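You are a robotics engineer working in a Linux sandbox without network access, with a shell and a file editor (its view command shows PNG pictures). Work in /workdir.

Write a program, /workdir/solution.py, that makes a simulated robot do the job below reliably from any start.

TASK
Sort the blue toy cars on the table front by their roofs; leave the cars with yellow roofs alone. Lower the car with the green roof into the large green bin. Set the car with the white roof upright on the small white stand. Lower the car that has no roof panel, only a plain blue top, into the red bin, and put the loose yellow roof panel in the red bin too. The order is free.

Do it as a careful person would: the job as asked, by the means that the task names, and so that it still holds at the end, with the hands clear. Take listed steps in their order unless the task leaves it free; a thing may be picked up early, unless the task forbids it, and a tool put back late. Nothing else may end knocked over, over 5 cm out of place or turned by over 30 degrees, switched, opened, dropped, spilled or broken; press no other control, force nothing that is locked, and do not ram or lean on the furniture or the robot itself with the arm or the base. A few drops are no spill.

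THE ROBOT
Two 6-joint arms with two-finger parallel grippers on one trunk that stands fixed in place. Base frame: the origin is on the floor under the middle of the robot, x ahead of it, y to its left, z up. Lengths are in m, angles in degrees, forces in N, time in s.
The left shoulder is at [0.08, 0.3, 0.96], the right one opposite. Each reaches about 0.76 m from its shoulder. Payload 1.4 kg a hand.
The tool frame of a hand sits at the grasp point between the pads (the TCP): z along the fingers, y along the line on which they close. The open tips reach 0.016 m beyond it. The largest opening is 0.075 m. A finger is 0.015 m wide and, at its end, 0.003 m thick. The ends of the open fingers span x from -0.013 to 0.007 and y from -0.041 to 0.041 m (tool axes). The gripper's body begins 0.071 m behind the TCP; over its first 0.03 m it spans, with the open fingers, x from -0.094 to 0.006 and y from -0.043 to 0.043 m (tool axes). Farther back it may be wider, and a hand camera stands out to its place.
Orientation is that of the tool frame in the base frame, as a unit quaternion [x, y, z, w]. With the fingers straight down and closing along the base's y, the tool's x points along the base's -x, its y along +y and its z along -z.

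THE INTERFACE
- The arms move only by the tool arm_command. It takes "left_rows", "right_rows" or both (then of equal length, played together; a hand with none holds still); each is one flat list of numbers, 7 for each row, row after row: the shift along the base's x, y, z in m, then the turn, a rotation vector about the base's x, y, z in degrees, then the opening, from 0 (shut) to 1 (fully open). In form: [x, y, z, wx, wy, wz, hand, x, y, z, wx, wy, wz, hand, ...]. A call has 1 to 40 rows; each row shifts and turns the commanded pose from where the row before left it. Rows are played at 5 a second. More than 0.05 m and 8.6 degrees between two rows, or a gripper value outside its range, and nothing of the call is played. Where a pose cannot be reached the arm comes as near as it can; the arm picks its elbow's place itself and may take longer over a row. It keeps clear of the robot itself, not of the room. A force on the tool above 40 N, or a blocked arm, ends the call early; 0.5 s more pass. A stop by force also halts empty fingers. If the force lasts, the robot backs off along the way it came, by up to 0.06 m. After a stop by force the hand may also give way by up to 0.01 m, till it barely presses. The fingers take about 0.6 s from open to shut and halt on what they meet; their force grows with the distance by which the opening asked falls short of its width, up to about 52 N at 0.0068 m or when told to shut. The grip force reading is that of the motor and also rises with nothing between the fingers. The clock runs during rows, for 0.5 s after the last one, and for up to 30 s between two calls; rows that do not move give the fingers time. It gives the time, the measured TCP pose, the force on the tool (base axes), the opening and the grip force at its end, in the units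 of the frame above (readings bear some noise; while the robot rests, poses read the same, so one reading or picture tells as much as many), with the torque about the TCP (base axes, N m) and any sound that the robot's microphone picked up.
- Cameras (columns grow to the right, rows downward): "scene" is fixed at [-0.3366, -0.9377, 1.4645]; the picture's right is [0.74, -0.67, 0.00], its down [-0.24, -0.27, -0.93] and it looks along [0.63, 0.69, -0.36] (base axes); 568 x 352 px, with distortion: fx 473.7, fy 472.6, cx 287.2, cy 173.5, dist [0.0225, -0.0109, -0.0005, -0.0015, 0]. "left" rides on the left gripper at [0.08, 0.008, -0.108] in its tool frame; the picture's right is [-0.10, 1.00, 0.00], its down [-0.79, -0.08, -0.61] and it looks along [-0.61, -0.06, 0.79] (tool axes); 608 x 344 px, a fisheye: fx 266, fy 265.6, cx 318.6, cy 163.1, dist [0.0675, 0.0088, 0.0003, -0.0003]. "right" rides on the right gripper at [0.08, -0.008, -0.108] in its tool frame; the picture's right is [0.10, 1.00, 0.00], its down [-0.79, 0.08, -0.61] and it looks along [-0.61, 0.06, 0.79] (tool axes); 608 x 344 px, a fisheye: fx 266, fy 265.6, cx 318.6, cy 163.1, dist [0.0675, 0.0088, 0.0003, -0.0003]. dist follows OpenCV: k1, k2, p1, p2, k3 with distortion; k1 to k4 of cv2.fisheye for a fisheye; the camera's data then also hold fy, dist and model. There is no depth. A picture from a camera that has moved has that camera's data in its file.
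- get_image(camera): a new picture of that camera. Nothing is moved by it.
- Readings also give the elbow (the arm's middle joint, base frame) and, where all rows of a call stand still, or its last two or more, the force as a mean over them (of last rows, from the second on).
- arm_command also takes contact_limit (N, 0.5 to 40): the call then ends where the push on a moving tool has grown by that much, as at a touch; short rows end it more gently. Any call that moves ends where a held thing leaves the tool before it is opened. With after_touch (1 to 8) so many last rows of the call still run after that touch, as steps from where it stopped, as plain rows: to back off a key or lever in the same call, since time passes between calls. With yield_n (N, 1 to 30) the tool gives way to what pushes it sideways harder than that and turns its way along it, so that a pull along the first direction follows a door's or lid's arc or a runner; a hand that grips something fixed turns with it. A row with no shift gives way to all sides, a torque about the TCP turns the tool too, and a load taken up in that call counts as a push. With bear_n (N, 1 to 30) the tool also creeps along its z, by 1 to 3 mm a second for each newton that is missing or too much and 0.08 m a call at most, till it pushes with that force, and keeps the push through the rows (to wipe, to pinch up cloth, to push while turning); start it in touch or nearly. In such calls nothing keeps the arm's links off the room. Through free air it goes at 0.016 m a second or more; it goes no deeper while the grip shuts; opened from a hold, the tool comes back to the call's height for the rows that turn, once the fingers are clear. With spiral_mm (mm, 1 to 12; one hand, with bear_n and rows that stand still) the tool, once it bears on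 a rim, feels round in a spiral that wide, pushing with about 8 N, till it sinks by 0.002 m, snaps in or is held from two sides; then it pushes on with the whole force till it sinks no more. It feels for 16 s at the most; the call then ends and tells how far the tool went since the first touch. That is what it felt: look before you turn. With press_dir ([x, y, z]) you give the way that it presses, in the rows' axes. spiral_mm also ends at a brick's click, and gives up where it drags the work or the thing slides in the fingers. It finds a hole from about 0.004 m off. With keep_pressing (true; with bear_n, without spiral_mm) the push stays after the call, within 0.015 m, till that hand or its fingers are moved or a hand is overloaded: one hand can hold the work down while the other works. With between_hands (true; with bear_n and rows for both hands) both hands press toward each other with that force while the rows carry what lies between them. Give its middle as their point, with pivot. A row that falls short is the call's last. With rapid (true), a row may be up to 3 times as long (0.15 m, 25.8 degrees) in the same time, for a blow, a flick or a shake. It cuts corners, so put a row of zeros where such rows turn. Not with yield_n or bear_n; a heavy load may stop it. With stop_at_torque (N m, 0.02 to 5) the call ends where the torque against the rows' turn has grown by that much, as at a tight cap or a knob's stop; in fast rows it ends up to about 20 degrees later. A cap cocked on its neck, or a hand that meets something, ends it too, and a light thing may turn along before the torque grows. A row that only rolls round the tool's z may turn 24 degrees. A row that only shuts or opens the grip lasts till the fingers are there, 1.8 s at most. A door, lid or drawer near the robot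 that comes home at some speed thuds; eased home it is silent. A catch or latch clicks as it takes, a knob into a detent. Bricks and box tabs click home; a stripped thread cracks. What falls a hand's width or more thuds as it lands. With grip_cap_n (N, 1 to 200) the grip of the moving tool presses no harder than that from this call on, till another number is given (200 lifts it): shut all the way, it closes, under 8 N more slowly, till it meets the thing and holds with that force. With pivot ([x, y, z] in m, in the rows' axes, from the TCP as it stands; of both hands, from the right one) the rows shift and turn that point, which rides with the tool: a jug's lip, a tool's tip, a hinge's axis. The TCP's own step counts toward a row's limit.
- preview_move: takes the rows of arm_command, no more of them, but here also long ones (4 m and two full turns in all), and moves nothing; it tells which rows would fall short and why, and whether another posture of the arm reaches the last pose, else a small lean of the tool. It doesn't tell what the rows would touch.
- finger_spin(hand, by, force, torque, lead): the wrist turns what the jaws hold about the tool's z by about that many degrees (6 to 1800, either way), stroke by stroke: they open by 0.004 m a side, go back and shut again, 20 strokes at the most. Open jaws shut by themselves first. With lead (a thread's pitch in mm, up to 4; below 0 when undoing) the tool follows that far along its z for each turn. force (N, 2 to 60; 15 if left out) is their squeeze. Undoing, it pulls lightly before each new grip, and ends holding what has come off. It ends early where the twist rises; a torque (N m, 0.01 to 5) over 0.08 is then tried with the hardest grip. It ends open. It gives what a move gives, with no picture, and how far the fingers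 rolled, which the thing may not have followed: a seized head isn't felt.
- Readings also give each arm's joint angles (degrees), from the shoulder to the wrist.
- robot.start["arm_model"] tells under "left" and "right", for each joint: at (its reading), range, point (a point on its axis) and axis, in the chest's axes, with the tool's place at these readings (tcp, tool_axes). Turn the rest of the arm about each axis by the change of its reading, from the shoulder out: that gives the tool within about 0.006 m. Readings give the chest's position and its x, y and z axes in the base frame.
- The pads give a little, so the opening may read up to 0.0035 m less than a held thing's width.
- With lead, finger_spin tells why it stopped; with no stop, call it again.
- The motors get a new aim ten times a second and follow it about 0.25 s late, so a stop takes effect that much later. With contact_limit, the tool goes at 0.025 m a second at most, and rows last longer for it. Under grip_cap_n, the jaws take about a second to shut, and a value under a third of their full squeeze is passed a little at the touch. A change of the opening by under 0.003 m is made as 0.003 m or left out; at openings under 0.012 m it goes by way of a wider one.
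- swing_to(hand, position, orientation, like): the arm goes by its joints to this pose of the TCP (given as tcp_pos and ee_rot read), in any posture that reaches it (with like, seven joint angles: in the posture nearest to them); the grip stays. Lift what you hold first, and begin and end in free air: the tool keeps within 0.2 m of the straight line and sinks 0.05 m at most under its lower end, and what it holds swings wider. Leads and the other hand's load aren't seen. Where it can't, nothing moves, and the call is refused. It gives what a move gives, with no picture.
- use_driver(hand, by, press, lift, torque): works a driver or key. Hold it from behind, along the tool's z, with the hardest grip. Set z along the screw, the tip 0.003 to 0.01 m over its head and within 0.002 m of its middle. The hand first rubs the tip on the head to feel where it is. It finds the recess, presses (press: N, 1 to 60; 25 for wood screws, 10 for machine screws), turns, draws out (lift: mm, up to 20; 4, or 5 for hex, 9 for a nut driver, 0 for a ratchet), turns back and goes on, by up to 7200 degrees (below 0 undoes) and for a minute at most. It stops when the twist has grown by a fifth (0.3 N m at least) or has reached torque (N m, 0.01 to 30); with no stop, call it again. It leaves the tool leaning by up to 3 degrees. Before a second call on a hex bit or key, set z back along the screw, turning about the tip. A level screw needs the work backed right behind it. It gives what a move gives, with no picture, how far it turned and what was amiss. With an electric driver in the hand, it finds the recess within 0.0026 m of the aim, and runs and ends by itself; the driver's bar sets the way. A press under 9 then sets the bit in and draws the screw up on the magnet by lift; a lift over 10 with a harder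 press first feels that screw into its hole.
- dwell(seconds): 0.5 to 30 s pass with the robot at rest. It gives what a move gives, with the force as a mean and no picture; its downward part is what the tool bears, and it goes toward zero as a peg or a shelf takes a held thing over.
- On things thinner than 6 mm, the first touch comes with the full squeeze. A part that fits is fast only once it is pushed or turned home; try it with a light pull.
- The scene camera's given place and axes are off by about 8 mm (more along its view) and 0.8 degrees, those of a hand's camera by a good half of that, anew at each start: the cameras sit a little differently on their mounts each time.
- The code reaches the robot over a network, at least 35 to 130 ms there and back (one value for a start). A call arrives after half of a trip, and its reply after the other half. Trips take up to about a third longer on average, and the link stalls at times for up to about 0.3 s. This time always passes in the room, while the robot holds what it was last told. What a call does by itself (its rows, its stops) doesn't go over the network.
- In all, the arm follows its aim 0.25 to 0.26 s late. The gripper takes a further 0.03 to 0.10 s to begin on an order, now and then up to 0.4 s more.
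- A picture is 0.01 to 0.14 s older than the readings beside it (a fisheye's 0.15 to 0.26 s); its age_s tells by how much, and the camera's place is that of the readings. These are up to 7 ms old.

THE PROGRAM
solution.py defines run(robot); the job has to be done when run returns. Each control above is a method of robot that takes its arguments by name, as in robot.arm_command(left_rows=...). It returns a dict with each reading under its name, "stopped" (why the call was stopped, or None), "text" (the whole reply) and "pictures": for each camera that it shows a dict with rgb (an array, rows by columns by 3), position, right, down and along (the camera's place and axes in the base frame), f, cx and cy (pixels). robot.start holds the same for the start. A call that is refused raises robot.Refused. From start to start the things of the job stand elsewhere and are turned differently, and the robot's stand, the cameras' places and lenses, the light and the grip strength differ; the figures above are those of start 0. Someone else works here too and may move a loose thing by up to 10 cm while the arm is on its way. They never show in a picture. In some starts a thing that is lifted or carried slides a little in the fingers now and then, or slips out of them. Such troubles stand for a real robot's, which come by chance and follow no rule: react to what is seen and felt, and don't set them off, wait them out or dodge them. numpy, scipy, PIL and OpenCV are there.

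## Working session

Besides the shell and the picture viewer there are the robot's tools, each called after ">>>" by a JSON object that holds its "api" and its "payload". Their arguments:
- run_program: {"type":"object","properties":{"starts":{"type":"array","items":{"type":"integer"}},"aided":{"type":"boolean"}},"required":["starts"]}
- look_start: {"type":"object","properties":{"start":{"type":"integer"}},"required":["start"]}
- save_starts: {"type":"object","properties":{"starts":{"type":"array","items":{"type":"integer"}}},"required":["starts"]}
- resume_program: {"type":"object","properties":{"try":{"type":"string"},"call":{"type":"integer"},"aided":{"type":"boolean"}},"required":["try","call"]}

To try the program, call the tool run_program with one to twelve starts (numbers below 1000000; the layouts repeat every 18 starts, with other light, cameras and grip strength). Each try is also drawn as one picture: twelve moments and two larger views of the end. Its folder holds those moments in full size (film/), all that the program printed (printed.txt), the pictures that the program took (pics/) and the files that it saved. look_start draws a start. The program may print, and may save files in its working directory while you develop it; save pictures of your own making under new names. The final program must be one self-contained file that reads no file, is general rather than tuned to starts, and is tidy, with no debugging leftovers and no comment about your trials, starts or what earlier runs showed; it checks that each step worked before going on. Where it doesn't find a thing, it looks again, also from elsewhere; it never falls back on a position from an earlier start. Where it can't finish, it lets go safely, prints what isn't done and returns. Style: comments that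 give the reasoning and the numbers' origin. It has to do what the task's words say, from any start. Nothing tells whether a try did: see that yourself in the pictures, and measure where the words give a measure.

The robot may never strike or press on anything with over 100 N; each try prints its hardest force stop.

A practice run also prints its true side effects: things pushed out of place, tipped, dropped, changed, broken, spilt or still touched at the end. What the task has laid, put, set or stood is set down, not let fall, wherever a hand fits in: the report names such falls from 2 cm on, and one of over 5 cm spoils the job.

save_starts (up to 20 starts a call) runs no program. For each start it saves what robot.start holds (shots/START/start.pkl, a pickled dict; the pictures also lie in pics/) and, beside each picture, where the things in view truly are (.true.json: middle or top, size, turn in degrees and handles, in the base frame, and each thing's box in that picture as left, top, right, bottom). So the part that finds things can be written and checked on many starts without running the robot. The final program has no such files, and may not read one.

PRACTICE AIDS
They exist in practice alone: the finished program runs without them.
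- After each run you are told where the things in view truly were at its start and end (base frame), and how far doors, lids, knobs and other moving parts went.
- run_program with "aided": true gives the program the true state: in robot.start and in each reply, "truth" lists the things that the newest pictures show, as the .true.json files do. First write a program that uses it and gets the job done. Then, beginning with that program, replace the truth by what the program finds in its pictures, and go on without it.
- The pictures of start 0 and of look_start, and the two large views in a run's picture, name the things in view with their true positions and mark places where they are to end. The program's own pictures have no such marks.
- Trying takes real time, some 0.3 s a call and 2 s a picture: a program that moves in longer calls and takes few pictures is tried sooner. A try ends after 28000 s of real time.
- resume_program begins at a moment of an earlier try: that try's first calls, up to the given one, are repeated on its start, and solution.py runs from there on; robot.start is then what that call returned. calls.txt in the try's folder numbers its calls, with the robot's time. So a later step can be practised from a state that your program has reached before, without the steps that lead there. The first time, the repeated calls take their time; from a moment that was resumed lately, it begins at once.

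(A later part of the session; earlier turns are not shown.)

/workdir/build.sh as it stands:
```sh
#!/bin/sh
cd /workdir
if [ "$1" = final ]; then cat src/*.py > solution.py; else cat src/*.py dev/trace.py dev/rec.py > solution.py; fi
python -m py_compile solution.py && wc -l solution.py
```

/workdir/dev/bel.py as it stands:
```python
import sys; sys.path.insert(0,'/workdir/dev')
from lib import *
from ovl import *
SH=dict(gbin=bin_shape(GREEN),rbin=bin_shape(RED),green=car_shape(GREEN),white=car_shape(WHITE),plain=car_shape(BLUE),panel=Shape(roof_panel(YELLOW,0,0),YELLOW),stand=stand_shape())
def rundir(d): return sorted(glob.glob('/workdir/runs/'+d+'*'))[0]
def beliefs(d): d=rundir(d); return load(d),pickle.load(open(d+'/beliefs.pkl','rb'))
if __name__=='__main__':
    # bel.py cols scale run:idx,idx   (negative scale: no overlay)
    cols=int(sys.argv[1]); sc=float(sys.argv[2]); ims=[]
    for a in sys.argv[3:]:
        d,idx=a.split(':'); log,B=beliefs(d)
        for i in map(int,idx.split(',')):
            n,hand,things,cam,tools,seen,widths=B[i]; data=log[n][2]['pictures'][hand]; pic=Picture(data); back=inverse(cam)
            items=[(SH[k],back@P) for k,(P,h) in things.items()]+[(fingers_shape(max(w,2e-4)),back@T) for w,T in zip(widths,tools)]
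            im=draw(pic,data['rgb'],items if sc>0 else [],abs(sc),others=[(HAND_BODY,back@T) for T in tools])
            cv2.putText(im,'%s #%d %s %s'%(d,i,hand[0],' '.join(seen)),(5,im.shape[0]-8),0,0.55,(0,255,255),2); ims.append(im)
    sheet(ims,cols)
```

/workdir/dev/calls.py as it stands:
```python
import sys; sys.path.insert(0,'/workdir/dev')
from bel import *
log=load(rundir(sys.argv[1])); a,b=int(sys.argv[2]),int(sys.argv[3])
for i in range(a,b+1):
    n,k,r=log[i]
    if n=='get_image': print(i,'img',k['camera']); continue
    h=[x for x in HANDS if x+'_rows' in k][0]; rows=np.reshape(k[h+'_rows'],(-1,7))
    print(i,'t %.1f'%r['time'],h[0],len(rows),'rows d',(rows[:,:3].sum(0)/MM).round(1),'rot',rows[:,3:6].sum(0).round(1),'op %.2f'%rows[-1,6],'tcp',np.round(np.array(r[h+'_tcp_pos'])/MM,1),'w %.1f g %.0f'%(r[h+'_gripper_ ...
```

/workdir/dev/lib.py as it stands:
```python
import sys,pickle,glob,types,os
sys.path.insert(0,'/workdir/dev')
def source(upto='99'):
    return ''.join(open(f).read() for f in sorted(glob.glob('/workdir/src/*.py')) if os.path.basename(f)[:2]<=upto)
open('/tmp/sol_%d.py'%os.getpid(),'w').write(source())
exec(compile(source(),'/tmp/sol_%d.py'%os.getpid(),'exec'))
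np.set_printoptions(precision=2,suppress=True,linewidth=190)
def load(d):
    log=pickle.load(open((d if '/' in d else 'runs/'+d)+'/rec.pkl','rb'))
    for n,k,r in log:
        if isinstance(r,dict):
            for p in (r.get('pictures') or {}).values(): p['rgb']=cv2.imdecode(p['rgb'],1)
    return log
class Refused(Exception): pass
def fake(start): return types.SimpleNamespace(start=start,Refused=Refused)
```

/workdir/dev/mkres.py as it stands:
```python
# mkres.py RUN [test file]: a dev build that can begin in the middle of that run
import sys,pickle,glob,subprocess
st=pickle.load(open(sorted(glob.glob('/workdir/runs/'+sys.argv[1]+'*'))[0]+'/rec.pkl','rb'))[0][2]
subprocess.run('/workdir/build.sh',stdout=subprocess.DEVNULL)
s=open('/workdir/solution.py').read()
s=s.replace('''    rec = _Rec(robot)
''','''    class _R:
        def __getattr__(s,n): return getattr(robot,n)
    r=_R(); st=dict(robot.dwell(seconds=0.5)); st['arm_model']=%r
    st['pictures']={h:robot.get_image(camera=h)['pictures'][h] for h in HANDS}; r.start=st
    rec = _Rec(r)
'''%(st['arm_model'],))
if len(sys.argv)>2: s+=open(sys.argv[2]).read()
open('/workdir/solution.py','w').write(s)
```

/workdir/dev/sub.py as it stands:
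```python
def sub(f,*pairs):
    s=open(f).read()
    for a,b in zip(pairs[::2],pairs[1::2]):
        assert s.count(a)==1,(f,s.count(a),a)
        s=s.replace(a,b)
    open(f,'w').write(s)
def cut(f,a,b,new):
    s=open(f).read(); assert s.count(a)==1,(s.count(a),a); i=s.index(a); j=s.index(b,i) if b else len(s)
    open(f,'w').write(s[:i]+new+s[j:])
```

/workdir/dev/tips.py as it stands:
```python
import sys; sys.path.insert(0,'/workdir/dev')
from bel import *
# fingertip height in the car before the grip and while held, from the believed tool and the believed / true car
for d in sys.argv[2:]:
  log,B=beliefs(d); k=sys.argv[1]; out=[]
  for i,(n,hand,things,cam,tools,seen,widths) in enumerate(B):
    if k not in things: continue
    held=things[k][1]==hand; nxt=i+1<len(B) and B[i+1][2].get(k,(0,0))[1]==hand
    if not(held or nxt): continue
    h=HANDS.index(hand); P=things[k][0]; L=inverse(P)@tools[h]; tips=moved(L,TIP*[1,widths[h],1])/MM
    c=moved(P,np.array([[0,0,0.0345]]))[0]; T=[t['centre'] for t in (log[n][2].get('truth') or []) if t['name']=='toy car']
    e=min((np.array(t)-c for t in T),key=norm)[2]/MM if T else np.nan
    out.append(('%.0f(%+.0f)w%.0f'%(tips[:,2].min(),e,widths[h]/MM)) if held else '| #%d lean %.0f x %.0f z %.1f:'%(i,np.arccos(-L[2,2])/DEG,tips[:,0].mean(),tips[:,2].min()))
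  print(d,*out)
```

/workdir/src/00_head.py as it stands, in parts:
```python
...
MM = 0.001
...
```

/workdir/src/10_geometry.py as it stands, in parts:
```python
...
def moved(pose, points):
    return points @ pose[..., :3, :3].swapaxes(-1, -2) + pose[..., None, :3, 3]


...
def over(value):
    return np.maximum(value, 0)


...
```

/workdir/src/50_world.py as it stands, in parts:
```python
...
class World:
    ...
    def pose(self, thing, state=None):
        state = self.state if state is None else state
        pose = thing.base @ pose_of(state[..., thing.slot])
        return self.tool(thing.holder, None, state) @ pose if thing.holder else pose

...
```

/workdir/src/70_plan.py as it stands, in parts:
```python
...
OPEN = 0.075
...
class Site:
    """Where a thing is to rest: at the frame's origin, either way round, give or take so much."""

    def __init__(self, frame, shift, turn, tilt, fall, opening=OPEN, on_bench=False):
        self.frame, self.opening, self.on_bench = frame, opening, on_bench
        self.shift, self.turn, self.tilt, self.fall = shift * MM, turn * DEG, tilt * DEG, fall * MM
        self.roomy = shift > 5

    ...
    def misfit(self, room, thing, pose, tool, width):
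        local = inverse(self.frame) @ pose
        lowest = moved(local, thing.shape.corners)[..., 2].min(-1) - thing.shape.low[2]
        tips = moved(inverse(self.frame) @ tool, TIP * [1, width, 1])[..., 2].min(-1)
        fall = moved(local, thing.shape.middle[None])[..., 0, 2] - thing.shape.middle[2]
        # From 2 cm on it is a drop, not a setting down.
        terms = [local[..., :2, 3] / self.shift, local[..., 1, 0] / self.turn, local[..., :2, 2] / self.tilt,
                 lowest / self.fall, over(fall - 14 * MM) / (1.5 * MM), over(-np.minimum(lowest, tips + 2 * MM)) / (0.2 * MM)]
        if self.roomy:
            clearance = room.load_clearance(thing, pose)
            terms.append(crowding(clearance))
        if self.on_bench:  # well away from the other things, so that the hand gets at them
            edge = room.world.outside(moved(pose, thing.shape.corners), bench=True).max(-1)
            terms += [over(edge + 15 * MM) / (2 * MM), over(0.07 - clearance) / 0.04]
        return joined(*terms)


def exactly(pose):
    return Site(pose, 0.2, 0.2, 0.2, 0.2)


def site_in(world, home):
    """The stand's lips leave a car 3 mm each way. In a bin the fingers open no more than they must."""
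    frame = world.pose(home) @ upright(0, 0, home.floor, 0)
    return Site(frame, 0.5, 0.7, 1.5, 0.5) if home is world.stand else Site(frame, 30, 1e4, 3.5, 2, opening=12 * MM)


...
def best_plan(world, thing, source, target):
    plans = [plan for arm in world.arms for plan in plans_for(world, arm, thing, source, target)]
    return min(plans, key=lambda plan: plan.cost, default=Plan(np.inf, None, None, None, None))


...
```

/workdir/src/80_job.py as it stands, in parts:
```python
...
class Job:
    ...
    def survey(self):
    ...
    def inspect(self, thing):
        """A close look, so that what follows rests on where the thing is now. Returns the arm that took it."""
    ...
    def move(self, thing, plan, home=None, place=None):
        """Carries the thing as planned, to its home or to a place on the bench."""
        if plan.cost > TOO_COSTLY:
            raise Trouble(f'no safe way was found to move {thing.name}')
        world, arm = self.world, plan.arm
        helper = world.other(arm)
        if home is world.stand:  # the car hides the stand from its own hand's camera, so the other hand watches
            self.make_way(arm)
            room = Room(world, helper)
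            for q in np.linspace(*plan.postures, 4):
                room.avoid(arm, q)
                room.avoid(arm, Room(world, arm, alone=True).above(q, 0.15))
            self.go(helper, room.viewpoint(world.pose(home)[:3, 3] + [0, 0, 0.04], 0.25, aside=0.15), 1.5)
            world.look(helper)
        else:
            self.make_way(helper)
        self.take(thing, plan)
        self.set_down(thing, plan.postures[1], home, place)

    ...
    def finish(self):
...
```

>>> {"api": "run_program", "payload": {"starts": [19,22,24,25,28,32,35,40], "aided": true}}

```text
start 19: the program ran to its end; ended at 808 s after 473 calls; force stops 0; side effects: car was dropped, not set down; toy car was let fall 12 cm into its place; picture: runs/022_start19/film.png
truly, at the start (base frame, m): toy car middle [0.575, -0.095, 0.885], turned -90.0 degrees; good parts bin middle [0.604, -0.255, 0.912], turned 90.0 degrees; toy car middle [0.575, -0.42, 0.885], turned -90.0 degrees; car stand top [0.787, 0.042, 0.888], turned -35.0 degrees; toy car middle [0.561, 0.118, 0.888], turned -24.0 degrees; reject bin middle [0.682, 0.392, 0.912], turned 44.0 degrees; car roof middle [0.588, 0.06, 0.853], turned -90.0 degrees; rear right wheel middle [0.548, 0.179, 0.867], turned to -4.7 degrees (shut 0.0, open 360.0); roof screw middle [0.572, 0.142, 0.914], turned -24.0 degrees; front right wheel middle [0.507, 0.088, 0.873], turned to -0.7 degrees (shut 0.0, open 360.0); bonnet screw middle [0.548, 0.089, 0.899], turned -24.0 degrees; rear left wheel middle [0.615, 0.149, 0.867], turned to -0.9 degrees (shut 0.0, open 360.0); front left wheel middle [0.526, -0.457, 0.867], turned to 0.0 degrees (shut 0.0, open 360.0); front left wheel middle [0.574, 0.058, 0.873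], turned to 11.6 degrees (shut 0.0, open 360.0); car roof middle [0.592, -0.42, 0.911], turned -90.0 degrees; bonnet screw middle [0.542, -0.095, 0.893], turned -90.0 degrees
truly, at the end (base frame, m): toy car middle [0.589, -0.266, 0.889], turned -88.0 degrees; good parts bin middle [0.604, -0.255, 0.912], turned 90.0 degrees; toy car middle [0.787, 0.04, 0.915], turned -34.0 degrees; car stand top [0.787, 0.042, 0.888], turned -35.0 degrees; toy car middle [0.715, 0.382, 0.889], turned -139.0 degrees; reject bin middle [0.684, 0.393, 0.912], turned 43.0 degrees; car roof middle [0.606, -0.265, 0.915], turned -88.0 degrees
truly, parts that move: rear right wheel turns from 0 (shut) to 360 (open) degrees: -4.7 at the start, -54.3 to 0 on the way, -24.1 at the end; front right wheel turns from 0 (shut) to 360 (open) degrees: -0.7 at the start, -19 to 68.6 on the way, 27.4 at the end; rear left wheel turns from 0 (shut) to 360 (open) degrees: -0.9 at the start, -7 to 35.3 on the way, -4.2 at the end; front left wheel turns from 0 (shut) to 360 (open) degrees: 0 at the start, 0 to 0 on the way, 0 at the end; front left wheel turns from 0 (shut) to 360 (open) degrees: 11.6 at the start, 11.6 to 11.6 on the way, 11.6 at the end; front left wheel turns from 0 (shut) to 360 (open) degrees: 0 at the start, 0 to 224.4 on the way, 15.5 at the end; rear right wheel turns from 0 (shut) to 360 (open) degrees: 0 at the start, 0 to 0 on the way, 0 at the end; rear right wheel turns from 0 (shut) to 360 (open) degrees: -4.7 at the start, -4.7 to -4.7 on the way, -4.7 at the end
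the car with no roof panel is not in the hand as it should be
the right arm was stopped: stopped in row 4 (right hand): the held thing left the tool; the commanded pose is now the measured one
the fingers have too little of the car with no roof panel
the left arm was stopped: stopped in row 28 (left hand): the held thing left the tool; the commanded pose is now the measured one
the right arm was stopped: stopped in row 4 (right hand): the held thing left the tool; the commanded pose is now the measured one
Done: the car with the green roof to the green bin
Done: the loose yellow roof panel to the red bin
Done: the car with no roof panel to the red bin
Done: the car with the white roof to the white stand

start 22: the program ran to its end; ended at 308 s after 183 calls; force stops 0; side effects: none; picture: runs/022_start22/film.png
truly, at the start (base frame, m): toy car middle [0.475, -0.095, 0.885], turned -90.0 degrees; good parts bin middle [0.505, -0.25, 0.912], turned -90.0 degrees; toy car middle [0.475, -0.42, 0.885], turned -90.0 degrees; car stand top [0.687, 0.042, 0.888], turned -35.0 degrees; toy car middle [0.481, 0.142, 0.885], turned 5.0 degrees; reject bin middle [0.474, 0.431, 0.912], turned 1.0 degrees; car roof middle [0.488, 0.06, 0.853], turned -90.0 degrees; rear right wheel middle [0.44, 0.189, 0.867], turned to 0.4 degrees (shut 0.0, open 360.0); front left wheel middle [0.426, -0.457, 0.867], turned to 0.0 degrees (shut 0.0, open 360.0); car roof middle [0.492, -0.42, 0.911], turned -90.0 degrees; front right wheel middle [0.449, 0.089, 0.867], turned to 0.4 degrees (shut 0.0, open 360.0); rear left wheel middle [0.526, -0.457, 0.867], turned to 0.0 degrees (shut 0.0, open 360.0); car roof middle [0.532, 0.611, 0.933], turned -90.0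 degrees; toy car middle [0.519, 0.612, 0.904], turned -90.0 degrees; rear left wheel middle [0.572, 0.574, 0.894], turned to 0.1 degrees (shut 0.0, open 360.0); front left wheel middle [0.426, -0.132, 0.867], turned to 0.0 degrees (shut 0.0, open 360.0)
truly, at the end (base frame, m): toy car middle [0.519, -0.253, 0.889], turned -99.0 degrees; good parts bin middle [0.505, -0.25, 0.912], turned -90.0 degrees; toy car middle [0.686, 0.039, 0.915], turned -35.0 degrees; toy car middle [0.48, 0.421, 0.889], turned 14.0 degrees; reject bin middle [0.474, 0.431, 0.912], turned 1.0 degrees; front right wheel middle [0.456, 0.365, 0.871], turned to 67.1 degrees (shut 0.0, open 360.0); roof screw middle [0.474, 0.445, 0.916], turned 14.0 degrees; front left wheel middle [0.464, -0.281, 0.871], turned to -16.4 degrees (shut 0.0, open 360.0); bonnet screw middle [0.488, 0.389, 0.897], turned 14.0 degrees; rear right wheel middle [0.431, 0.462, 0.871], turned to 28.3 degrees (shut 0.0, open 360.0); car roof middle [0.536, -0.255, 0.915], turned -99.0 degrees; rear left wheel middle [0.563, -0.297, 0.871], turned to -16.2 degrees (shut 0.0, open 360.0); spare screw middle [0.62, -0.376, 0.858], turned 10.0 degrees
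truly, parts that move: rear right wheel turns from 0 (shut) to 360 (open) degrees: 0.4 at the start, -34 to 28.3 on the way, 28.3 at the end; front left wheel turns from 0 (shut) to 360 (open) degrees: 0 at the start, 0 to 0 on the way, 0 at the end; front right wheel turns from 0 (shut) to 360 (open) degrees: 0.4 at the start, -18 to 67.1 on the way, 67.1 at the end; rear left wheel turns from 0 (shut) to 360 (open) degrees: 0 at the start, 0 to 0 on the way, 0 at the end; rear left wheel turns from 0 (shut) to 360 (open) degrees: 0.1 at the start, 0.1 to 0.1 on the way, 0.1 at the end; front left wheel turns from 0 (shut) to 360 (open) degrees: 0 at the start, 0 to 0 on the way, 0 at the end; rear left wheel turns from 0 (shut) to 360 (open) degrees: 0 at the start, -16.2 to 0.1 on the way, -16.2 at the end; rear right wheel turns from 0 (shut) to 360 (open) degrees: 0.4 at the start, 0.4 to 0.4 on the way, 0.4 at the end
Done: the car with the green roof to the green bin
Done: the loose yellow roof panel to the red bin
Done: the car with no roof panel to the red bin
Done: the car with the white roof to the white stand

start 24: the program ran to its end; ended at 324 s after 189 calls; force stops 0; side effects: none; picture: runs/022_start24/film.png
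truly, at the start (base frame, m): toy car middle [0.425, -0.095, 0.885], turned -90.0 degrees; good parts bin middle [0.455, -0.25, 0.912], turned -90.0 degrees; toy car middle [0.425, -0.42, 0.885], turned -90.0 degrees; car stand top [0.637, 0.042, 0.888], turned -35.0 degrees; toy car middle [0.415, 0.104, 0.888], turned -25.0 degrees; reject bin middle [0.529, 0.346, 0.912], turned 69.0 degrees; car roof middle [0.437, 0.06, 0.853], turned -90.0 degrees; front left wheel middle [0.376, -0.457, 0.867], turned to 0.0 degrees (shut 0.0, open 360.0); rear right wheel middle [0.403, 0.165, 0.867], turned to 2.9 degrees (shut 0.0, open 360.0); car roof middle [0.442, -0.42, 0.911], turned -90.0 degrees; front right wheel middle [0.361, 0.075, 0.873], turned to 0.1 degrees (shut 0.0, open 360.0); rear left wheel middle [0.47, 0.134, 0.867], turned to -0.1 degrees (shut 0.0, open 360.0); rear left wheel middle [0.476, -0.457, 0.867], turned to 0.0 degrees (shut 0.0, open 360.0); front left wheel middle [0.427, 0.043, 0.873], turned to 6.9 degrees (shut 0.0, open 360.0); front left wheel middle [0.423, 0.575, 0.878], turned to 0.1 degrees (shut 0.0, open 360.0); bonnet screw middle [0.435, 0.612, 0.907], turned -90.0 degrees
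truly, at the end (base frame, m): toy car middle [0.455, -0.252, 0.889], turned -97.0 degrees; good parts bin middle [0.455, -0.25, 0.912], turned -90.0 degrees; toy car middle [0.636, 0.042, 0.915], turned -35.0 degrees; car stand top [0.637, 0.042, 0.888], turned -35.0 degrees; toy car middle [0.541, 0.345, 0.889], turned 61.0 degrees; reject bin middle [0.529, 0.346, 0.912], turned 69.0 degrees; front left wheel middle [0.402, -0.283, 0.871], turned to 1.4 degrees (shut 0.0, open 360.0); car roof middle [0.473, -0.254, 0.915], turned -97.0 degrees; rear left wheel middle [0.502, -0.295, 0.871], turned to -0.4 degrees (shut 0.0, open 360.0); front left wheel middle [0.423, 0.575, 0.878], turned to 0.1 degrees (shut 0.0, open 360.0); spare screw middle [0.57, -0.376, 0.858], turned 10.0 degrees; car roof middle [0.482, 0.611, 0.933], turned -90.0 degrees; spare screw middle [0.58, -0.388, 0.859], turned -55.0 degrees; direction switch middle [0.666, -0.415, 1.039], slid to -0.005 (shut -0.005, open 0.005); spare screw middle [0.589, -0.375, 0.858], turned -70.0 degrees; spare screw middle [0.58, -0.406, 0.858], turned -130.0 degrees
truly, parts that move: front left wheel turns from 0 (shut) to 360 (open) degrees: 0 at the start, 0 to 0 on the way, 0 at the end; rear right wheel turns from 0 (shut) to 360 (open) degrees: 2.9 at the start, -1.2 to 2.9 on the way, -1.2 at the end; front right wheel turns from 0 (shut) to 360 (open) degrees: 0.1 at the start, -1.5 to 12.7 on the way, -1.5 at the end; rear left wheel turns from 0 (shut) to 360 (open) degrees: -0.1 at the start, -0.1 to -0.1 on the way, -0.1 at the end; rear left wheel turns from 0 (shut) to 360 (open) degrees: 0 at the start, 0 to 0 on the way, 0 at the end; front left wheel turns from 0 (shut) to 360 (open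) degrees: 6.9 at the start, 6.9 to 6.9 on the way, 6.9 at the end; front left wheel turns from 0 (shut) to 360 (open) degrees: 0.1 at the start, 0.1 to 0.1 on the way, 0.1 at the end; front left wheel turns from 0 (shut) to 360 (open) degrees: 0 at the start, 0 to 0 on the way, -0 at the end
Done: the car with the green roof to the green bin
Done: the loose yellow roof panel to the red bin
Done: the car with no roof panel to the red bin
Done: the car with the white roof to the white stand

start 25: the program ran to its end; ended at 273 s after 165 calls; force stops 0; side effects: none; picture: runs/022_start25/film.png
truly, at the start (base frame, m): toy car middle [0.475, -0.045, 0.885], turned -90.0 degrees; good parts bin middle [0.505, -0.2, 0.912], turned -90.0 degrees; toy car middle [0.475, -0.37, 0.885], turned -90.0 degrees; car stand top [0.687, 0.092, 0.888], turned -35.0 degrees; toy car middle [0.414, 0.157, 0.885], turned 116.0 degrees; reject bin middle [0.527, 0.476, 0.912], turned -97.0 degrees; car roof middle [0.487, 0.108, 0.853], turned -88.0 degrees; front left wheel middle [0.442, 0.211, 0.867], turned to -281.5 degrees (shut 0.0, open 360.0); bonnet screw middle [0.444, 0.171, 0.893], turned 116.0 degrees; rear left wheel middle [0.352, 0.167, 0.867], turned to -270.3 degrees (shut 0.0, open 360.0); front left wheel middle [0.426, -0.407, 0.867], turned to 0.0 degrees (shut 0.0, open 360.0); front right wheel middle [0.426, -0.333, 0.867], turned to 0.0 degrees (shut 0.0, open 360.0); roof screw middle [0.393, 0.146, 0.912], turned 116.0 degrees; front right wheel middle [0.475, 0.145, 0.867], turned to -255.5 degrees (shut 0.0, open 360.0); rear right wheel middle [0.385, 0.101, 0.867], turned to -304.7 degrees (shut 0.0, open 360.0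); car roof middle [0.492, -0.37, 0.911], turned -90.0 degrees
truly, at the end (base frame, m): toy car middle [0.506, -0.196, 0.889], turned -82.0 degrees; good parts bin middle [0.505, -0.2, 0.912], turned -90.0 degrees; toy car middle [0.685, 0.09, 0.915], turned -36.0 degrees; car stand top [0.687, 0.092, 0.888], turned -35.0 degrees; reject bin middle [0.527, 0.476, 0.912], turned -97.0 degrees; front left wheel middle [0.463, -0.24, 0.871], turned to 7.2 degrees (shut 0.0, open 360.0); car roof middle [0.523, -0.194, 0.915], turned -82.0 degrees; spare screw middle [0.62, -0.326, 0.858], turned 10.0 degrees
truly, parts that move: front left wheel turns from 0 (shut) to 360 (open) degrees: -281.5 at the start, -281.5 to -281.5 on the way, -281.5 at the end; rear left wheel turns from 0 (shut) to 360 (open) degrees: -270.3 at the start, -270.3 to 0.3 on the way, -0 at the end; front left wheel turns from 0 (shut) to 360 (open) degrees: 0 at the start, 0 to 0 on the way, 0 at the end; front right wheel turns from 0 (shut) to 360 (open) degrees: 0 at the start, 0 to 0 on the way, 0 at the end; front right wheel turns from 0 (shut) to 360 (open) degrees: -255.5 at the start, -255.5 to -255.5 on the way, -255.5 at the end; rear right wheel turns from 0 (shut) to 360 (open) degrees: -304.7 at the start, -304.7 to 1.4 on the way, -302.8 at the end; front right wheel turns from 0 (shut) to 360 (open) degrees: 0 at the start, -255.5 to 3.9 on the way, -236.7 at the end; rear left wheel turns from 0 (shut) to 360 (open) degrees: 0 at the start, 0 to 0 on the way, 0 at the end
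Done: the car with the green roof to the green bin
Done: the loose yellow roof panel to the red bin
Done: the car with no roof panel to the red bin
Done: the car with the white roof to the white stand

start 28: the program ran to its end; ended at 430 s after 256 calls; force stops 0; side effects: none; picture: runs/022_start28/film.png
truly, at the start (base frame, m): toy car middle [0.475, -0.095, 0.885], turned -90.0 degrees; good parts bin middle [0.505, -0.25, 0.912], turned -90.0 degrees; toy car middle [0.475, -0.42, 0.885], turned -90.0 degrees; car stand top [0.687, 0.042, 0.888], turned -35.0 degrees; toy car middle [0.479, 0.158, 0.885], turned 54.0 degrees; reject bin middle [0.593, 0.416, 0.912], turned -69.0 degrees; car roof middle [0.486, 0.058, 0.853], turned -90.0 degrees; rear right wheel middle [0.416, 0.158, 0.867], turned to -20.0 degrees (shut 0.0, open 360.0); front left wheel middle [0.426, -0.457, 0.867], turned to 0.0 degrees (shut 0.0, open 360.0); car roof middle [0.492, -0.42, 0.911], turned -90.0 degrees; front right wheel middle [0.498, 0.1, 0.867], turned to -24.7 degrees (shut 0.0, open 360.0); rear left wheel middle [0.526, -0.457, 0.867], turned to 0.0 degrees (shut 0.0, open 360.0); front left wheel middle [0.473, 0.575, 0.878], turned to 0.1 degrees (shut 0.0, open 360.0); bonnet screw middle [0.485, 0.612, 0.907], turned -90.0 degrees; car roof middle [0.532, 0.611, 0.933], turned -90.0 degrees; toy car middle [0.519, 0.612, 0.904], turned -90.0 degrees
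truly, at the end (base frame, m): toy car middle [0.502, -0.246, 0.889], turned -83.0 degrees; good parts bin middle [0.505, -0.25, 0.912], turned -90.0 degrees; toy car middle [0.685, 0.04, 0.915], turned -36.0 degrees; car stand top [0.687, 0.042, 0.888], turned -35.0 degrees; toy car middle [0.6, 0.425, 0.889], turned 114.0 degrees; reject bin middle [0.593, 0.416, 0.912], turned -69.0 degrees; car roof middle [0.519, -0.244, 0.915], turned -83.0 degrees; front left wheel middle [0.473, 0.575, 0.878], turned to 0.1 degrees (shut 0.0, open 360.0); spare screw middle [0.62, -0.376, 0.858], turned 10.0 degrees; car roof middle [0.532, 0.611, 0.933], turned -90.0 degrees
truly, parts that move: rear right wheel turns from 0 (shut) to 360 (open) degrees: -20 at the start, -20 to 15 on the way, 15 at the end; front left wheel turns from 0 (shut) to 360 (open) degrees: 0 at the start, 0 to 0 on the way, 0 at the end; front right wheel turns from 0 (shut) to 360 (open) degrees: -24.7 at the start, -24.7 to 38.5 on the way, 38.5 at the end; rear left wheel turns from 0 (shut) to 360 (open) degrees: 0 at the start, -9.4 to 23 on the way, -0 at the end; front left wheel turns from 0 (shut) to 360 (open) degrees: 0.1 at the start, 0.1 to 0.1 on the way, 0.1 at the end; front left wheel turns from 0 (shut) to 360 (open) degrees: 0 at the start, 0 to 0 on the way, 0 at the end; front right wheel turns from 0 (shut) to 360 (open) degrees: 0 at the start, 0 to 0.2 on the way, 0.2 at the end; front right wheel turns from 0 (shut) to 360 (open) degrees: -24.7 at the start, -24.7 to -24.7 on the way, -24.7 at the end
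the car with no roof panel is not in the hand as it should be
the car with no roof panel is not in the hand as it should be
Done: the car with the green roof to the green bin
Done: the loose yellow roof panel to the red bin
Done: the car with no roof panel to the red bin
Done: the car with the white roof to the white stand

start 32: the program ran to its end; ended at 353 s after 197 calls; force stops 0; side effects: none; picture: runs/022_start32/film.png
truly, at the start (base frame, m): toy car middle [0.525, -0.045, 0.885], turned -90.0 degrees; good parts bin middle [0.555, -0.2, 0.912], turned -90.0 degrees; toy car middle [0.525, -0.37, 0.885], turned -90.0 degrees; car stand top [0.737, 0.092, 0.888], turned -35.0 degrees; toy car middle [0.496, 0.145, 0.885], turned 141.0 degrees; reject bin middle [0.518, 0.412, 0.912], turned -7.0 degrees; car roof middle [0.538, 0.11, 0.853], turned -91.0 degrees; front right wheel middle [0.476, -0.333, 0.867], turned to 0.0 degrees (shut 0.0, open 360.0); bonnet screw middle [0.492, -0.37, 0.893], turned -90.0 degrees; front left wheel middle [0.476, -0.407, 0.867], turned to 0.0 degrees (shut 0.0, open 360.0); front left wheel middle [0.498, 0.207, 0.867], turned to -75.1 degrees (shut 0.0, open 360.0); rear left wheel middle [0.436, 0.129, 0.867], turned to -78.0 degrees (shut 0.0, open 360.0); roof screw middle [0.481, 0.127, 0.912], turned 141.0 degrees; car roof middle [0.542, -0.37, 0.911], turned -90.0 degrees; roof screw middle [0.549, -0.37, 0.912], turned -90.0 degrees; front left wheel middle [0.476, -0.082, 0.867], turned to 0.0 degrees (shut 0.0, open 360.0)
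truly, at the end (base frame, m): toy car middle [0.599, -0.209, 0.889], turned -82.0 degrees; good parts bin middle [0.603, -0.215, 0.912], turned -90.0 degrees; toy car middle [0.737, 0.092, 0.915], turned -35.0 degrees; car stand top [0.737, 0.092, 0.888], turned -35.0 degrees; toy car middle [0.523, 0.418, 0.889], turned 164.0 degrees; reject bin middle [0.518, 0.412, 0.912], turned -7.0 degrees; car roof middle [0.616, -0.207, 0.915], turned -82.0 degrees
truly, parts that move: front right wheel turns from 0 (shut) to 360 (open) degrees: 0 at the start, -51.3 to 0.1 on the way, -50.8 at the end; front left wheel turns from 0 (shut) to 360 (open) degrees: 0 at the start, 0 to 0 on the way, 0 at the end; front left wheel turns from 0 (shut) to 360 (open) degrees: -75.1 at the start, -75.1 to -75.1 on the way, -75.1 at the end; rear left wheel turns from 0 (shut) to 360 (open) degrees: -78 at the start, -102.3 to 0.1 on the way, -4.5 at the end; front left wheel turns from 0 (shut) to 360 (open) degrees: 0 at the start, 0 to 0 on the way, 0 at the end; front right wheel turns from 0 (shut) to 360 (open) degrees: 0 at the start, 0 to 0 on the way, 0 at the end; front right wheel turns from 0 (shut) to 360 (open) degrees: 0 at the start, 0 to 0 on the way, 0 at the end; rear right wheel turns from 0 (shut) to 360 (open) degrees: -108.2 at the start, -118.5 to 0.2 on the way, -118.5 at the end
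Done: the car with the green roof to the green bin
Done: the loose yellow roof panel to the red bin
Done: the car with no roof panel to the red bin
Done: the car with the white roof to the white stand

start 35: the program ran to its end; ended at 280 s after 172 calls; force stops 0; side effects: none; picture: runs/022_start35/film.png
truly, at the start (base frame, m): toy car middle [0.475, -0.045, 0.885], turned -90.0 degrees; good parts bin middle [0.505, -0.2, 0.912], turned -90.0 degrees; toy car middle [0.475, -0.37, 0.885], turned -90.0 degrees; car stand top [0.687, 0.092, 0.888], turned -35.0 degrees; toy car middle [0.488, 0.174, 0.885], turned -99.0 degrees; reject bin middle [0.537, 0.418, 0.912], turned -24.0 degrees; car roof middle [0.488, 0.11, 0.853], turned -90.0 degrees; front left wheel middle [0.426, -0.407, 0.867], turned to 0.0 degrees (shut 0.0, open 360.0); bonnet screw middle [0.455, 0.179, 0.893], turned -99.0 degrees; front left wheel middle [0.434, 0.145, 0.867], turned to 0.3 degrees (shut 0.0, open 360.0); car roof middle [0.492, -0.37, 0.911], turned -90.0 degrees; rear left wheel middle [0.526, -0.407, 0.867], turned to 0.0 degrees (shut 0.0, open 360.0); roof screw middle [0.512, 0.17, 0.912], turned -99.0 degrees; rear right wheel middle [0.544, 0.202, 0.867], turned to 0.3 degrees (shut 0.0, open 360.0); rear left wheel middle [0.533, 0.129, 0.867], turned to 0.3 degrees (shut 0.0, open 360.0); front left wheel middle [0.426, -0.082, 0.867], turned to 0.0 degrees (shut 0.0, open 360.0)
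truly, at the end (base frame, m): toy car middle [0.556, -0.192, 0.889], turned -97.0 degrees; good parts bin middle [0.556, -0.19, 0.912], turned -90.0 degrees; toy car middle [0.686, 0.09, 0.915], turned -36.0 degrees; toy car middle [0.54, 0.435, 0.889], turned -20.0 degrees; reject bin middle [0.537, 0.418, 0.912], turned -24.0 degrees; front left wheel middle [0.503, -0.223, 0.871], turned to 2.4 degrees (shut 0.0, open 360.0); bonnet screw middle [0.529, 0.404, 0.897], turned -20.0 degrees; roof screw middle [0.548, 0.457, 0.916], turned -20.0 degrees; car roof middle [0.573, -0.195, 0.915], turned -97.0 degrees; front left wheel middle [0.558, 0.376, 0.871], turned to -10.2 degrees (shut 0.0, open 360.0); rear right wheel middle [0.523, 0.495, 0.871], turned to -21.0 degrees (shut 0.0, open 360.0); spare screw middle [0.62, -0.326, 0.858], turned 10.0 degrees; rear left wheel middle [0.592, 0.47, 0.871], turned to -41.3 degrees (shut 0.0, open 360.0)
truly, parts that move: front left wheel turns from 0 (shut) to 360 (open) degrees: 0 at the start, 0 to 0 on the way, 0 at the end; front left wheel turns from 0 (shut) to 360 (open) degrees: 0.3 at the start, 0.3 to 0.3 on the way, 0.3 at the end; rear left wheel turns from 0 (shut) to 360 (open) degrees: 0 at the start, 0 to 0 on the way, 0 at the end; rear right wheel turns from 0 (shut) to 360 (open) degrees: 0.3 at the start, -21 to 0.3 on the way, -21 at the end; rear left wheel turns from 0 (shut) to 360 (open) degrees: 0.3 at the start, 0.3 to 0.3 on the way, 0.3 at the end; front left wheel turns from 0 (shut) to 360 (open) degrees: 0 at the start, 0 to 0 on the way, 0 at the end; rear left wheel turns from 0 (shut) to 360 (open) degrees: 0 at the start, -41.3 to 0.3 on the way, -41.3 at the end; top drawer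 slides from 0 (shut) to 380 (open) mm: 0 at the start, 0 to 0 on the way, 0 at the end
Done: the car with the green roof to the green bin
Done: the loose yellow roof panel to the red bin
Done: the car with no roof panel to the red bin
Done: the car with the white roof to the white stand

start 40: the program ran to its end; ended at 316 s after 181 calls; force stops 0; side effects: none; picture: runs/022_start40/film.png
truly, at the start (base frame, m): toy car middle [0.475, -0.095, 0.885], turned -90.0 degrees; good parts bin middle [0.505, -0.25, 0.912], turned -90.0 degrees; toy car middle [0.475, -0.42, 0.885], turned -90.0 degrees; car stand top [0.687, 0.042, 0.888], turned -35.0 degrees; toy car middle [0.481, 0.142, 0.885], turned 5.0 degrees; reject bin middle [0.474, 0.431, 0.912], turned 1.0 degrees; car roof middle [0.488, 0.06, 0.853], turned -90.0 degrees; rear right wheel middle [0.44, 0.189, 0.867], turned to 0.4 degrees (shut 0.0, open 360.0); front left wheel middle [0.426, -0.457, 0.867], turned to 0.0 degrees (shut 0.0, open 360.0); rear left wheel middle [0.513, 0.196, 0.867], turned to 0.4 degrees (shut 0.0, open 360.0); car roof middle [0.492, -0.42, 0.911], turned -90.0 degrees; front right wheel middle [0.449, 0.089, 0.867], turned to 0.4 degrees (shut 0.0, open 360.0); rear left wheel middle [0.526, -0.457, 0.867], turned to 0.0 degrees (shut 0.0, open 360.0); front left wheel middle [0.522, 0.096, 0.867], turned to 0.4 degrees (shut 0.0, open 360.0); car roof middle [0.532, 0.611, 0.933], turned -90.0 degrees; toy car middle [0.519, 0.612, 0.904], turned -90.0 degrees
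truly, at the end (base frame, m): toy car middle [0.507, -0.255, 0.889], turned -98.0 degrees; good parts bin middle [0.505, -0.25, 0.912], turned -90.0 degrees; toy car middle [0.685, 0.04, 0.915], turned -35.0 degrees; car stand top [0.687, 0.042, 0.888], turned -35.0 degrees; toy car middle [0.469, 0.441, 0.889], turned -176.0 degrees; reject bin middle [0.474, 0.431, 0.912], turned 1.0 degrees; front left wheel middle [0.453, -0.285, 0.871], turned to 2.6 degrees (shut 0.0, open 360.0); car roof middle [0.524, -0.257, 0.915], turned -98.0 degrees; rear left wheel middle [0.552, -0.298, 0.871], turned to 1.1 degrees (shut 0.0, open 360.0); car roof middle [0.532, 0.611, 0.933], turned -90.0 degrees; spare screw middle [0.62, -0.376, 0.858], turned 10.0 degrees
truly, parts that move: rear right wheel turns from 0 (shut) to 360 (open) degrees: 0.4 at the start, -1.3 to 12.9 on the way, -1.3 at the end; front left wheel turns from 0 (shut) to 360 (open) degrees: 0 at the start, 0 to 0 on the way, 0 at the end; rear left wheel turns from 0 (shut) to 360 (open) degrees: 0.4 at the start, 0.4 to 0.4 on the way, 0.4 at the end; front right wheel turns from 0 (shut) to 360 (open) degrees: 0.4 at the start, -4.5 to 37 on the way, -4.5 at the end; rear left wheel turns from 0 (shut) to 360 (open) degrees: 0 at the start, 0 to 0 on the way, 0 at the end; front left wheel turns from 0 (shut) to 360 (open) degrees: 0.4 at the start, 0.4 to 0.4 on the way, 0.4 at the end; front left wheel turns from 0 (shut) to 360 (open) degrees: 0 at the start, -0.3 to 0 on the way, -0.3 at the end; front right wheel turns from 0 (shut) to 360 (open) degrees: 0.4 at the start, 0.4 to 2.4 on the way, 2.4 at the end
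Done: the car with the green roof to the green bin
Done: the loose yellow roof panel to the red bin
Done: the car with no roof panel to the red bin
Done: the car with the white roof to the white stand
```

```bash
cd /workdir && export OMP_NUM_THREADS=1; sed -n '/plan plain/,$p' runs/022_start19/trace.txt | grep -E -B1 -A1 "TROUBLE|TAKE|SET_DOWN" | grep -v '^--' | cut -c1-100; python dev/tips.py plain 022_start19 022_start28; python dev/tips.py white 022_start19;  python dev/tips.py green 022_start19
```

```text
plan plain right cost 5 width 52 lean 59  -> bench
TAKE plain
  look#20 call 56 r tcp [0.565 0.115 0.962] w 74.4 plain rbin stand
  look#22 call 62 r tcp [0.563 0.121 0.935] w 54.7 plain rbin stand
SET_DOWN plain
  look#23 call 64 r tcp [ 0.599 -0.074  0.965] w 50.4 gbin rbin
TROUBLE the car with no roof panel is not in the hand as it should be
  look#24 call 68 r tcp [0.558 0.121 0.942] w 50.4 plain rbin stand
plan plain right cost 4 width 52 lean 51  -> bench
TAKE plain
  look#29 call 86 r tcp [0.556 0.116 0.962] w 74.4 plain rbin stand
  look#30 call 88 r tcp [0.557 0.119 0.924] w 74.4 plain rbin stand
TROUBLE the right arm was stopped: stopped in row 4 (right hand): the held thing left the tool; the 
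  look#31 call 98 l tcp [0.575 0.409 1.054] w 74.9 rbin
plan plain right cost 3 width 52 lean 50  -> bench
TAKE plain
  look#33 call 104 r tcp [0.551 0.112 0.961] w 74.9 plain rbin stand
  look#35 call 115 r tcp [0.551 0.115 0.94 ] w 50.2 plain rbin stand
SET_DOWN plain
  look#36 call 117 r tcp [ 0.582 -0.072  0.969] w 50.2 plain gbin rbin stand
plan panel left cost 2 width 57 lean 31  -> bench
TAKE panel
  look#41 call 131 l tcp [0.603 0.075 0.916] w 74.9 plain stand panel
  look#43 call 144 l tcp [0.602 0.075 0.887] w 55.2 plain stand panel
SET_DOWN panel
  look#44 call 146 l tcp [0.516 0.058 0.919] w 55.2 rbin plain stand panel
plan panel left cost 147 width 57 lean 42  -> 
TAKE panel
  look#48 call 159 l tcp [0.509 0.058 0.914] w 74.9 rbin plain stand panel
  look#50 call 173 l tcp [0.514 0.061 0.888] w 55.2 rbin plain stand panel
SET_DOWN panel
  look#51 call 175 l tcp [0.574 0.306 1.013] w 55.2 rbin panel stand plain gbin
plan panel left cost 8 width 57 lean 42  -> bench
TAKE panel
  look#59 call 194 l tcp [0.592 0.307 0.914] w 74.9 rbin stand panel
  look#61 call 202 l tcp [0.595 0.309 0.882] w 55.2 rbin panel
SET_DOWN panel
  look#62 call 204 l tcp [0.523 0.044 0.918] w 55.2 gbin plain rbin stand panel
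plan panel left cost 145 width 45 lean 43  -> 
TAKE panel
  look#66 call 215 l tcp [0.522 0.059 0.916] w 74.9 plain stand panel
  look#68 call 224 l tcp [0.528 0.062 0.888] w 43.7 plain stand panel
SET_DOWN panel
  look#69 call 226 l tcp [0.577 0.326 1.029] w 43.7 rbin panel stand
plan panel left cost 32 width 45 lean 47  -> 
TAKE panel
  look#77 call 245 l tcp [0.596 0.308 0.915] w 74.6 rbin stand panel
  look#79 call 257 l tcp [0.599 0.305 0.888] w 43.7 rbin panel
SET_DOWN panel
  look#80 call 260 l tcp [0.73  0.336 1.019] w 43.7 rbin panel
plan plain left cost 4 width 52 lean 54  -> bench
TAKE plain
  look#87 call 279 l tcp [ 0.58  -0.076  0.962] w 74.6 gbin plain rbin stand
  look#89 call 287 l tcp [ 0.582 -0.08   0.948] w 50.4 gbin plain rbin stand
TROUBLE the fingers have too little of the car with no roof panel
  look#90 call 295 l tcp [ 0.58  -0.078  0.946] w 50.4 plain gbin rbin stand
plan plain right cost 3 width 52 lean 52  -> bench
TAKE plain
  look#95 call 315 r tcp [ 0.58  -0.079  0.966] w 74.9 gbin plain rbin stand
  look#97 call 322 r tcp [ 0.584 -0.083  0.941] w 50.4 plain gbin rbin stand
SET_DOWN plain
  look#98 call 324 r tcp [0.583 0.065 0.968] w 50.2 plain gbin rbin
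plan plain left cost 48 width 52 lean 41  -> 
TAKE plain
  look#102 call 339 l tcp [0.581 0.07  0.968] w 74.9 plain gbin rbin stand
  look#104 call 345 l tcp [0.584 0.067 0.944] w 50.4 plain gbin rbin stand
SET_DOWN plain
TROUBLE the left arm was stopped: stopped in row 28 (left hand): the held thing left the tool; the c
  look#105 call 351 l tcp [0.575 0.404 1.055] w 74.9 rbin
plan white right cost 9 width 57 lean 65  -> bench
TAKE white
  look#108 call 359 r tcp [ 0.585 -0.422  0.961] w 74.9 gbin white
  look#110 call 372 r tcp [ 0.584 -0.422  0.922] w 74.9 white
TROUBLE the right arm was stopped: stopped in row 4 (right hand): the held thing left the tool; the 
  look#111 call 381 l tcp [0.685 0.096 1.004] w 74.9 stand
plan white right cost 2 width 57 lean 36  -> bench
TAKE white
  look#113 call 387 r tcp [ 0.588 -0.425  0.969] w 74.6 gbin white
  look#115 call 394 r tcp [ 0.589 -0.423  0.934] w 55.4 gbin white
SET_DOWN white
  look#116 call 396 r tcp [ 0.581 -0.071  0.968] w 55.4 white gbin rbin stand
  look#122 call 411 r tcp [ 0.646 -0.139  1.059] w 74.9 white green stand
TAKE white
  look#123 call 414 l tcp [ 0.6   -0.051  0.971] w 74.9 white gbin
  look#126 call 431 l tcp [ 0.6   -0.054  0.949] w 46.8 white gbin
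SET_DOWN white
  look#127 call 435 l tcp [0.77  0.068 1.003] w 46.8 white gbin
022_start19 | #21 lean 59 x -12 z 57.4: 47(-1)w55 47(-5)w50 52(-0)w50 52(-1)w50 52(-0)w50 | #34 lean 49 x -13 z 58.0: 52(-0)w50 54(+1)w50 54(+1)w50 54(+1)w50 | #88 lean 55 x -14 z 59.1: 57(+0)w50 57(+1)w50 57(+1)w50 57(+1)w50 | #96 lean 52 x -12 z 59.0: 51(-1)w50 56(-1)w50 56(-2)w50 56(-2)w50 | #103 lean 42 x -11 z 57.6: 50(-3)w50
022_start28 | #21 lean 29 x -15 z 57.8: 49(-0)w51 49(-2)w51 49(-3)w51 49(-4)w51 | #39 lean 31 x -17 z 56.8: 48(-3)w51 48(-5)w51 55(-4)w50 55(-1)w50 55(-1)w50 | #48 lean 33 x -17 z 57.6: 48(-1)w51 48(-8)w50 52(-2)w50 52(-1)w50 53(-0)w50 | #57 lean 33 x -16 z 57.5: 49(-1)w51 48(-1)w51 48(-1)w51 48(-0)w51
022_start19 | #114 lean 37 x -15 z 57.8: 48(-1)w55 48(-1)w55 48(-9)w55 48(-1)w55 47(-1)w55 48(-2)w55 | #125 lean 73 x -18 z 66.7: 56(-2)w47 56(-2)w47 56(-1)w47 56(-1)w47 56(-1)w47 56(-1)w47
022_start19 | #11 lean 31 x -11 z 56.6: 48(-2)w55 47(-1)w55 47(-1)w55 47(+0)w55
```

```bash
cd /workdir && export OMP_NUM_THREADS=1; python dev/calls.py 022_start19 87 94 | cut -c1-150;  python dev/calls.py 022_start19 340 349| cut -c1-150; python dev/calls.py 022_start19 371 378| cut -c1-150; python dev/bel.py 3 0.75 022_start19:23,30,104,110 022_start28:41,49
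```

```text
87 t 170.2 r 4 rows d [ -1.5   1.2 -43.1] rot [-1.6  1.9  0.7] op 1.00 tcp [559.3 120.8 923.7] w 74.4 g 0 F [-0. -0.  1.] 
88 img right
89 t 172.2 r 4 rows d [0.2 1.  7. ] rot [ 1.  -1.   0.2] op 1.00 tcp [559.2 122.  918. ] w 74.4 g 0 F [5. 4. 1.] 
90 t 173.1 r 1 rows d [ 0.   0.  -3.5] rot [ 0. -0. -0.] op 1.00 tcp [557.7 120.8 911.5] w 74.4 g 0 F [6. 3. 0.] 
91 t 174.7 r 4 rows d [0. 0. 0.] rot [ 0. -0. -0.] op 0.00 tcp [560.4 124.1 917.1] w 50.4 g 55 F [-2. -2. -2.] 
92 t 176.8 r 4 rows d [ 7.4  6.4 36. ] rot [ 2.4 -2.4  0.4] op 0.00 tcp [566.2 128.  951.2] w 0.0 g 32 F [-0.  0. -0.] stopped in row 4 (right hand): 
93 t 178.3 r 4 rows d [0. 0. 0.] rot [0. 0. 0.] op 0.00 tcp [566.2 127.9 951.2] w 0.0 g 32 F [-0. -1. -1.] 
94 t 180.1 r 6 rows d [-1.5 -3.  67.4] rot [ 4.3 -4.6 -1.3] op 0.00 tcp [ 563.8  125.1 1007.4] w 0.0 g 32 F [7. 5. 2.] 
340 t 590.8 l 4 rows d [ -1.7  -1.8 -44.3] rot [ 0.2  1.9 -0.2] op 1.00 tcp [581.9  68.3 927.2] w 74.9 g 0 F [ 1. -0.  2.] 
341 img left
342 t 592.5 l 3 rows d [-0.4 -0.1 -9.4] rot [0.1 0.1 0.1] op 1.00 tcp [581.2  68.7 915.6] w 74.9 g 0 F [-10.   6.  -1.] 
343 t 594.1 l 4 rows d [0. 0. 0.] rot [0. 0. 0.] op 0.00 tcp [583.7  66.2 920. ] w 50.4 g 56 F [-4.  3. -0.] 
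344 t 595.6 l 4 rows d [ 9.3 -3.3 56.2] rot [-1.7 -4.8  0.1] op 0.00 tcp [585.6  65.5 944.8] w 50.4 g 56 F [-2.  2. -5.] 
345 img left
346 t 602.8 l 29 rows d [ 81.8 339.2 139.7] rot [ 11.4 -29.7 -37.3] op 0.00 tcp [ 671.3  400.8 1111.1] w 0.0 g 39 F [-6. -2. -3.] stopped in row 28 (l
347 t 604.2 l 4 rows d [0. 0. 0.] rot [0. 0. 0.] op 0.00 tcp [ 671.3  400.6 1111.3] w 0.0 g 39 F [-2. -1. -0.] 
348 t 605.7 l 4 rows d [-4.4 -1.4 44. ] rot [-0.2 -3.8  1.7] op 0.00 tcp [ 669.3  398.7 1144.9] w 0.0 g 40 F [ 1.  1. -2.] 
349 t 607.6 l 4 rows d [0. 0. 0.] rot [0. 0. 0.] op 1.00 tcp [ 669.7  398.9 1146.3] w 74.9 g 0 F [5. 1. 2.] 
371 t 648.3 r 1 rows d [-0.9 -1.3 -0.5] rot [ 0.   0.1 -0.3] op 1.00 tcp [ 584.1 -419.6  917.6] w 74.9 g 0 F [ 3. -2. -2.] 
372 img right
373 t 650.3 r 3 rows d [  0.2   0.2 -22.2] rot [0.3 0.9 0.1] op 1.00 tcp [ 585.5 -420.8  909.6] w 74.9 g 0 F [-1. -0.  2.] 
374 t 651.9 r 4 rows d [0. 0. 0.] rot [0. 0. 0.] op 0.00 tcp [ 585.5 -420.8  909.6] w 55.7 g 56 F [-0.  0.  4.] 
375 t 653.7 r 4 rows d [12.6 -1.6 58.5] rot [-1.3 -4.9  0.2] op 0.00 tcp [ 591.  -421.9  943.4] w 0.0 g 40 F [-1.  0. -1.] stopped in row 4 (right han
376 t 655.1 r 4 rows d [0. 0. 0.] rot [0. 0. 0.] op 0.00 tcp [ 590.2 -421.   942.1] w 0.0 g 40 F [0. 0. 0.] 
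377 t 657.0 r 6 rows d [-1.1  1.2 64.9] rot [ 0.  -1.6 -0.2] op 0.00 tcp [ 589.8 -420.1  998.6] w 0.0 g 40 F [-1.  0. -3.] 
378 t 659.3 r 4 rows d [0. 0. 0.] rot [0. 0. 0.] op 1.00 tcp [ 590.  -420.2  998.9] w 74.6 g 0 F [ 0. -0. -0.] 
```

View /workdir/v/a.png

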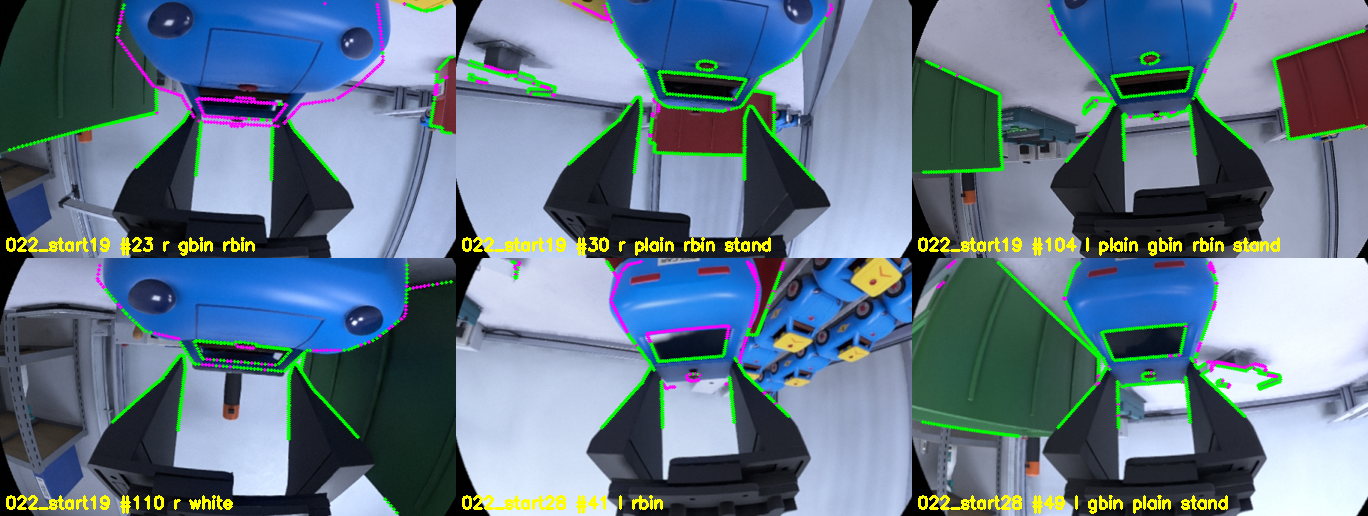

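```bash
cd /workdir && cat > /tmp/ed.py <<'E'
import sys; sys.path.insert(0,'/workdir/dev')
from sub import *
sub('src/70_plan.py',
"opening=OPEN, on_bench=False):\n        self.frame, self.opening, self.on_bench = frame, opening, on_bench",
"opening=OPEN, on_bench=False, walls=None):\n        self.frame, self.opening, self.on_bench, self.walls = frame, opening, on_bench, walls",
"""        lowest = moved(local, thing.shape.corners)[..., 2].min(-1) - thing.shape.low[2]
""","""        corners = moved(local, thing.shape.corners)
        lowest = corners[..., 2].min(-1) - thing.shape.low[2]
""",
"""        if self.on_bench:  # well""","""        if self.walls is not None:
            terms.append(over(np.abs(corners[..., :2]).max(-2) - self.walls + 10 * MM) / MM)
        if self.on_bench:  # well""",
"""    return Site(frame, 0.5, 0.7, 1.5, 0.5) if home is world.stand else Site(frame, 30, 1e4, 3.5, 2, opening=12 * MM)
""","""    if home is world.stand:
        return Site(frame, 0.5, 0.7, 1.5, 0.5)
    return Site(frame, 30, 1e4, 3.5, 2, opening=12 * MM, walls=home.shape.high[:2])
""")
E
python /tmp/ed.py; cat > /tmp/test1.py <<'E'

def _jrun(self):
    w=self.world; self.survey(); self.inspect(w.red_bin)
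    w.plain_car.last_place=w.pose(w.red_bin)[:3,3]
    self.inspect(w.plain_car)
    p=best_plan(w,w.plain_car,exactly(w.pose(w.plain_car)),site_in(w,w.red_bin))
    print(p.cost); p.cost=min(p.cost,399)
    try: self.move(w.plain_car,p,w.red_bin)
    except Trouble as t: print(t)
    self.finish()
Job.run=_jrun
E
python dev/mkres.py 022_start19 /tmp/test1.py; tail -2 runs/022_start19/calls.txt
```

```text
472 801.9 s get_image
473 808.1 s arm_command
```

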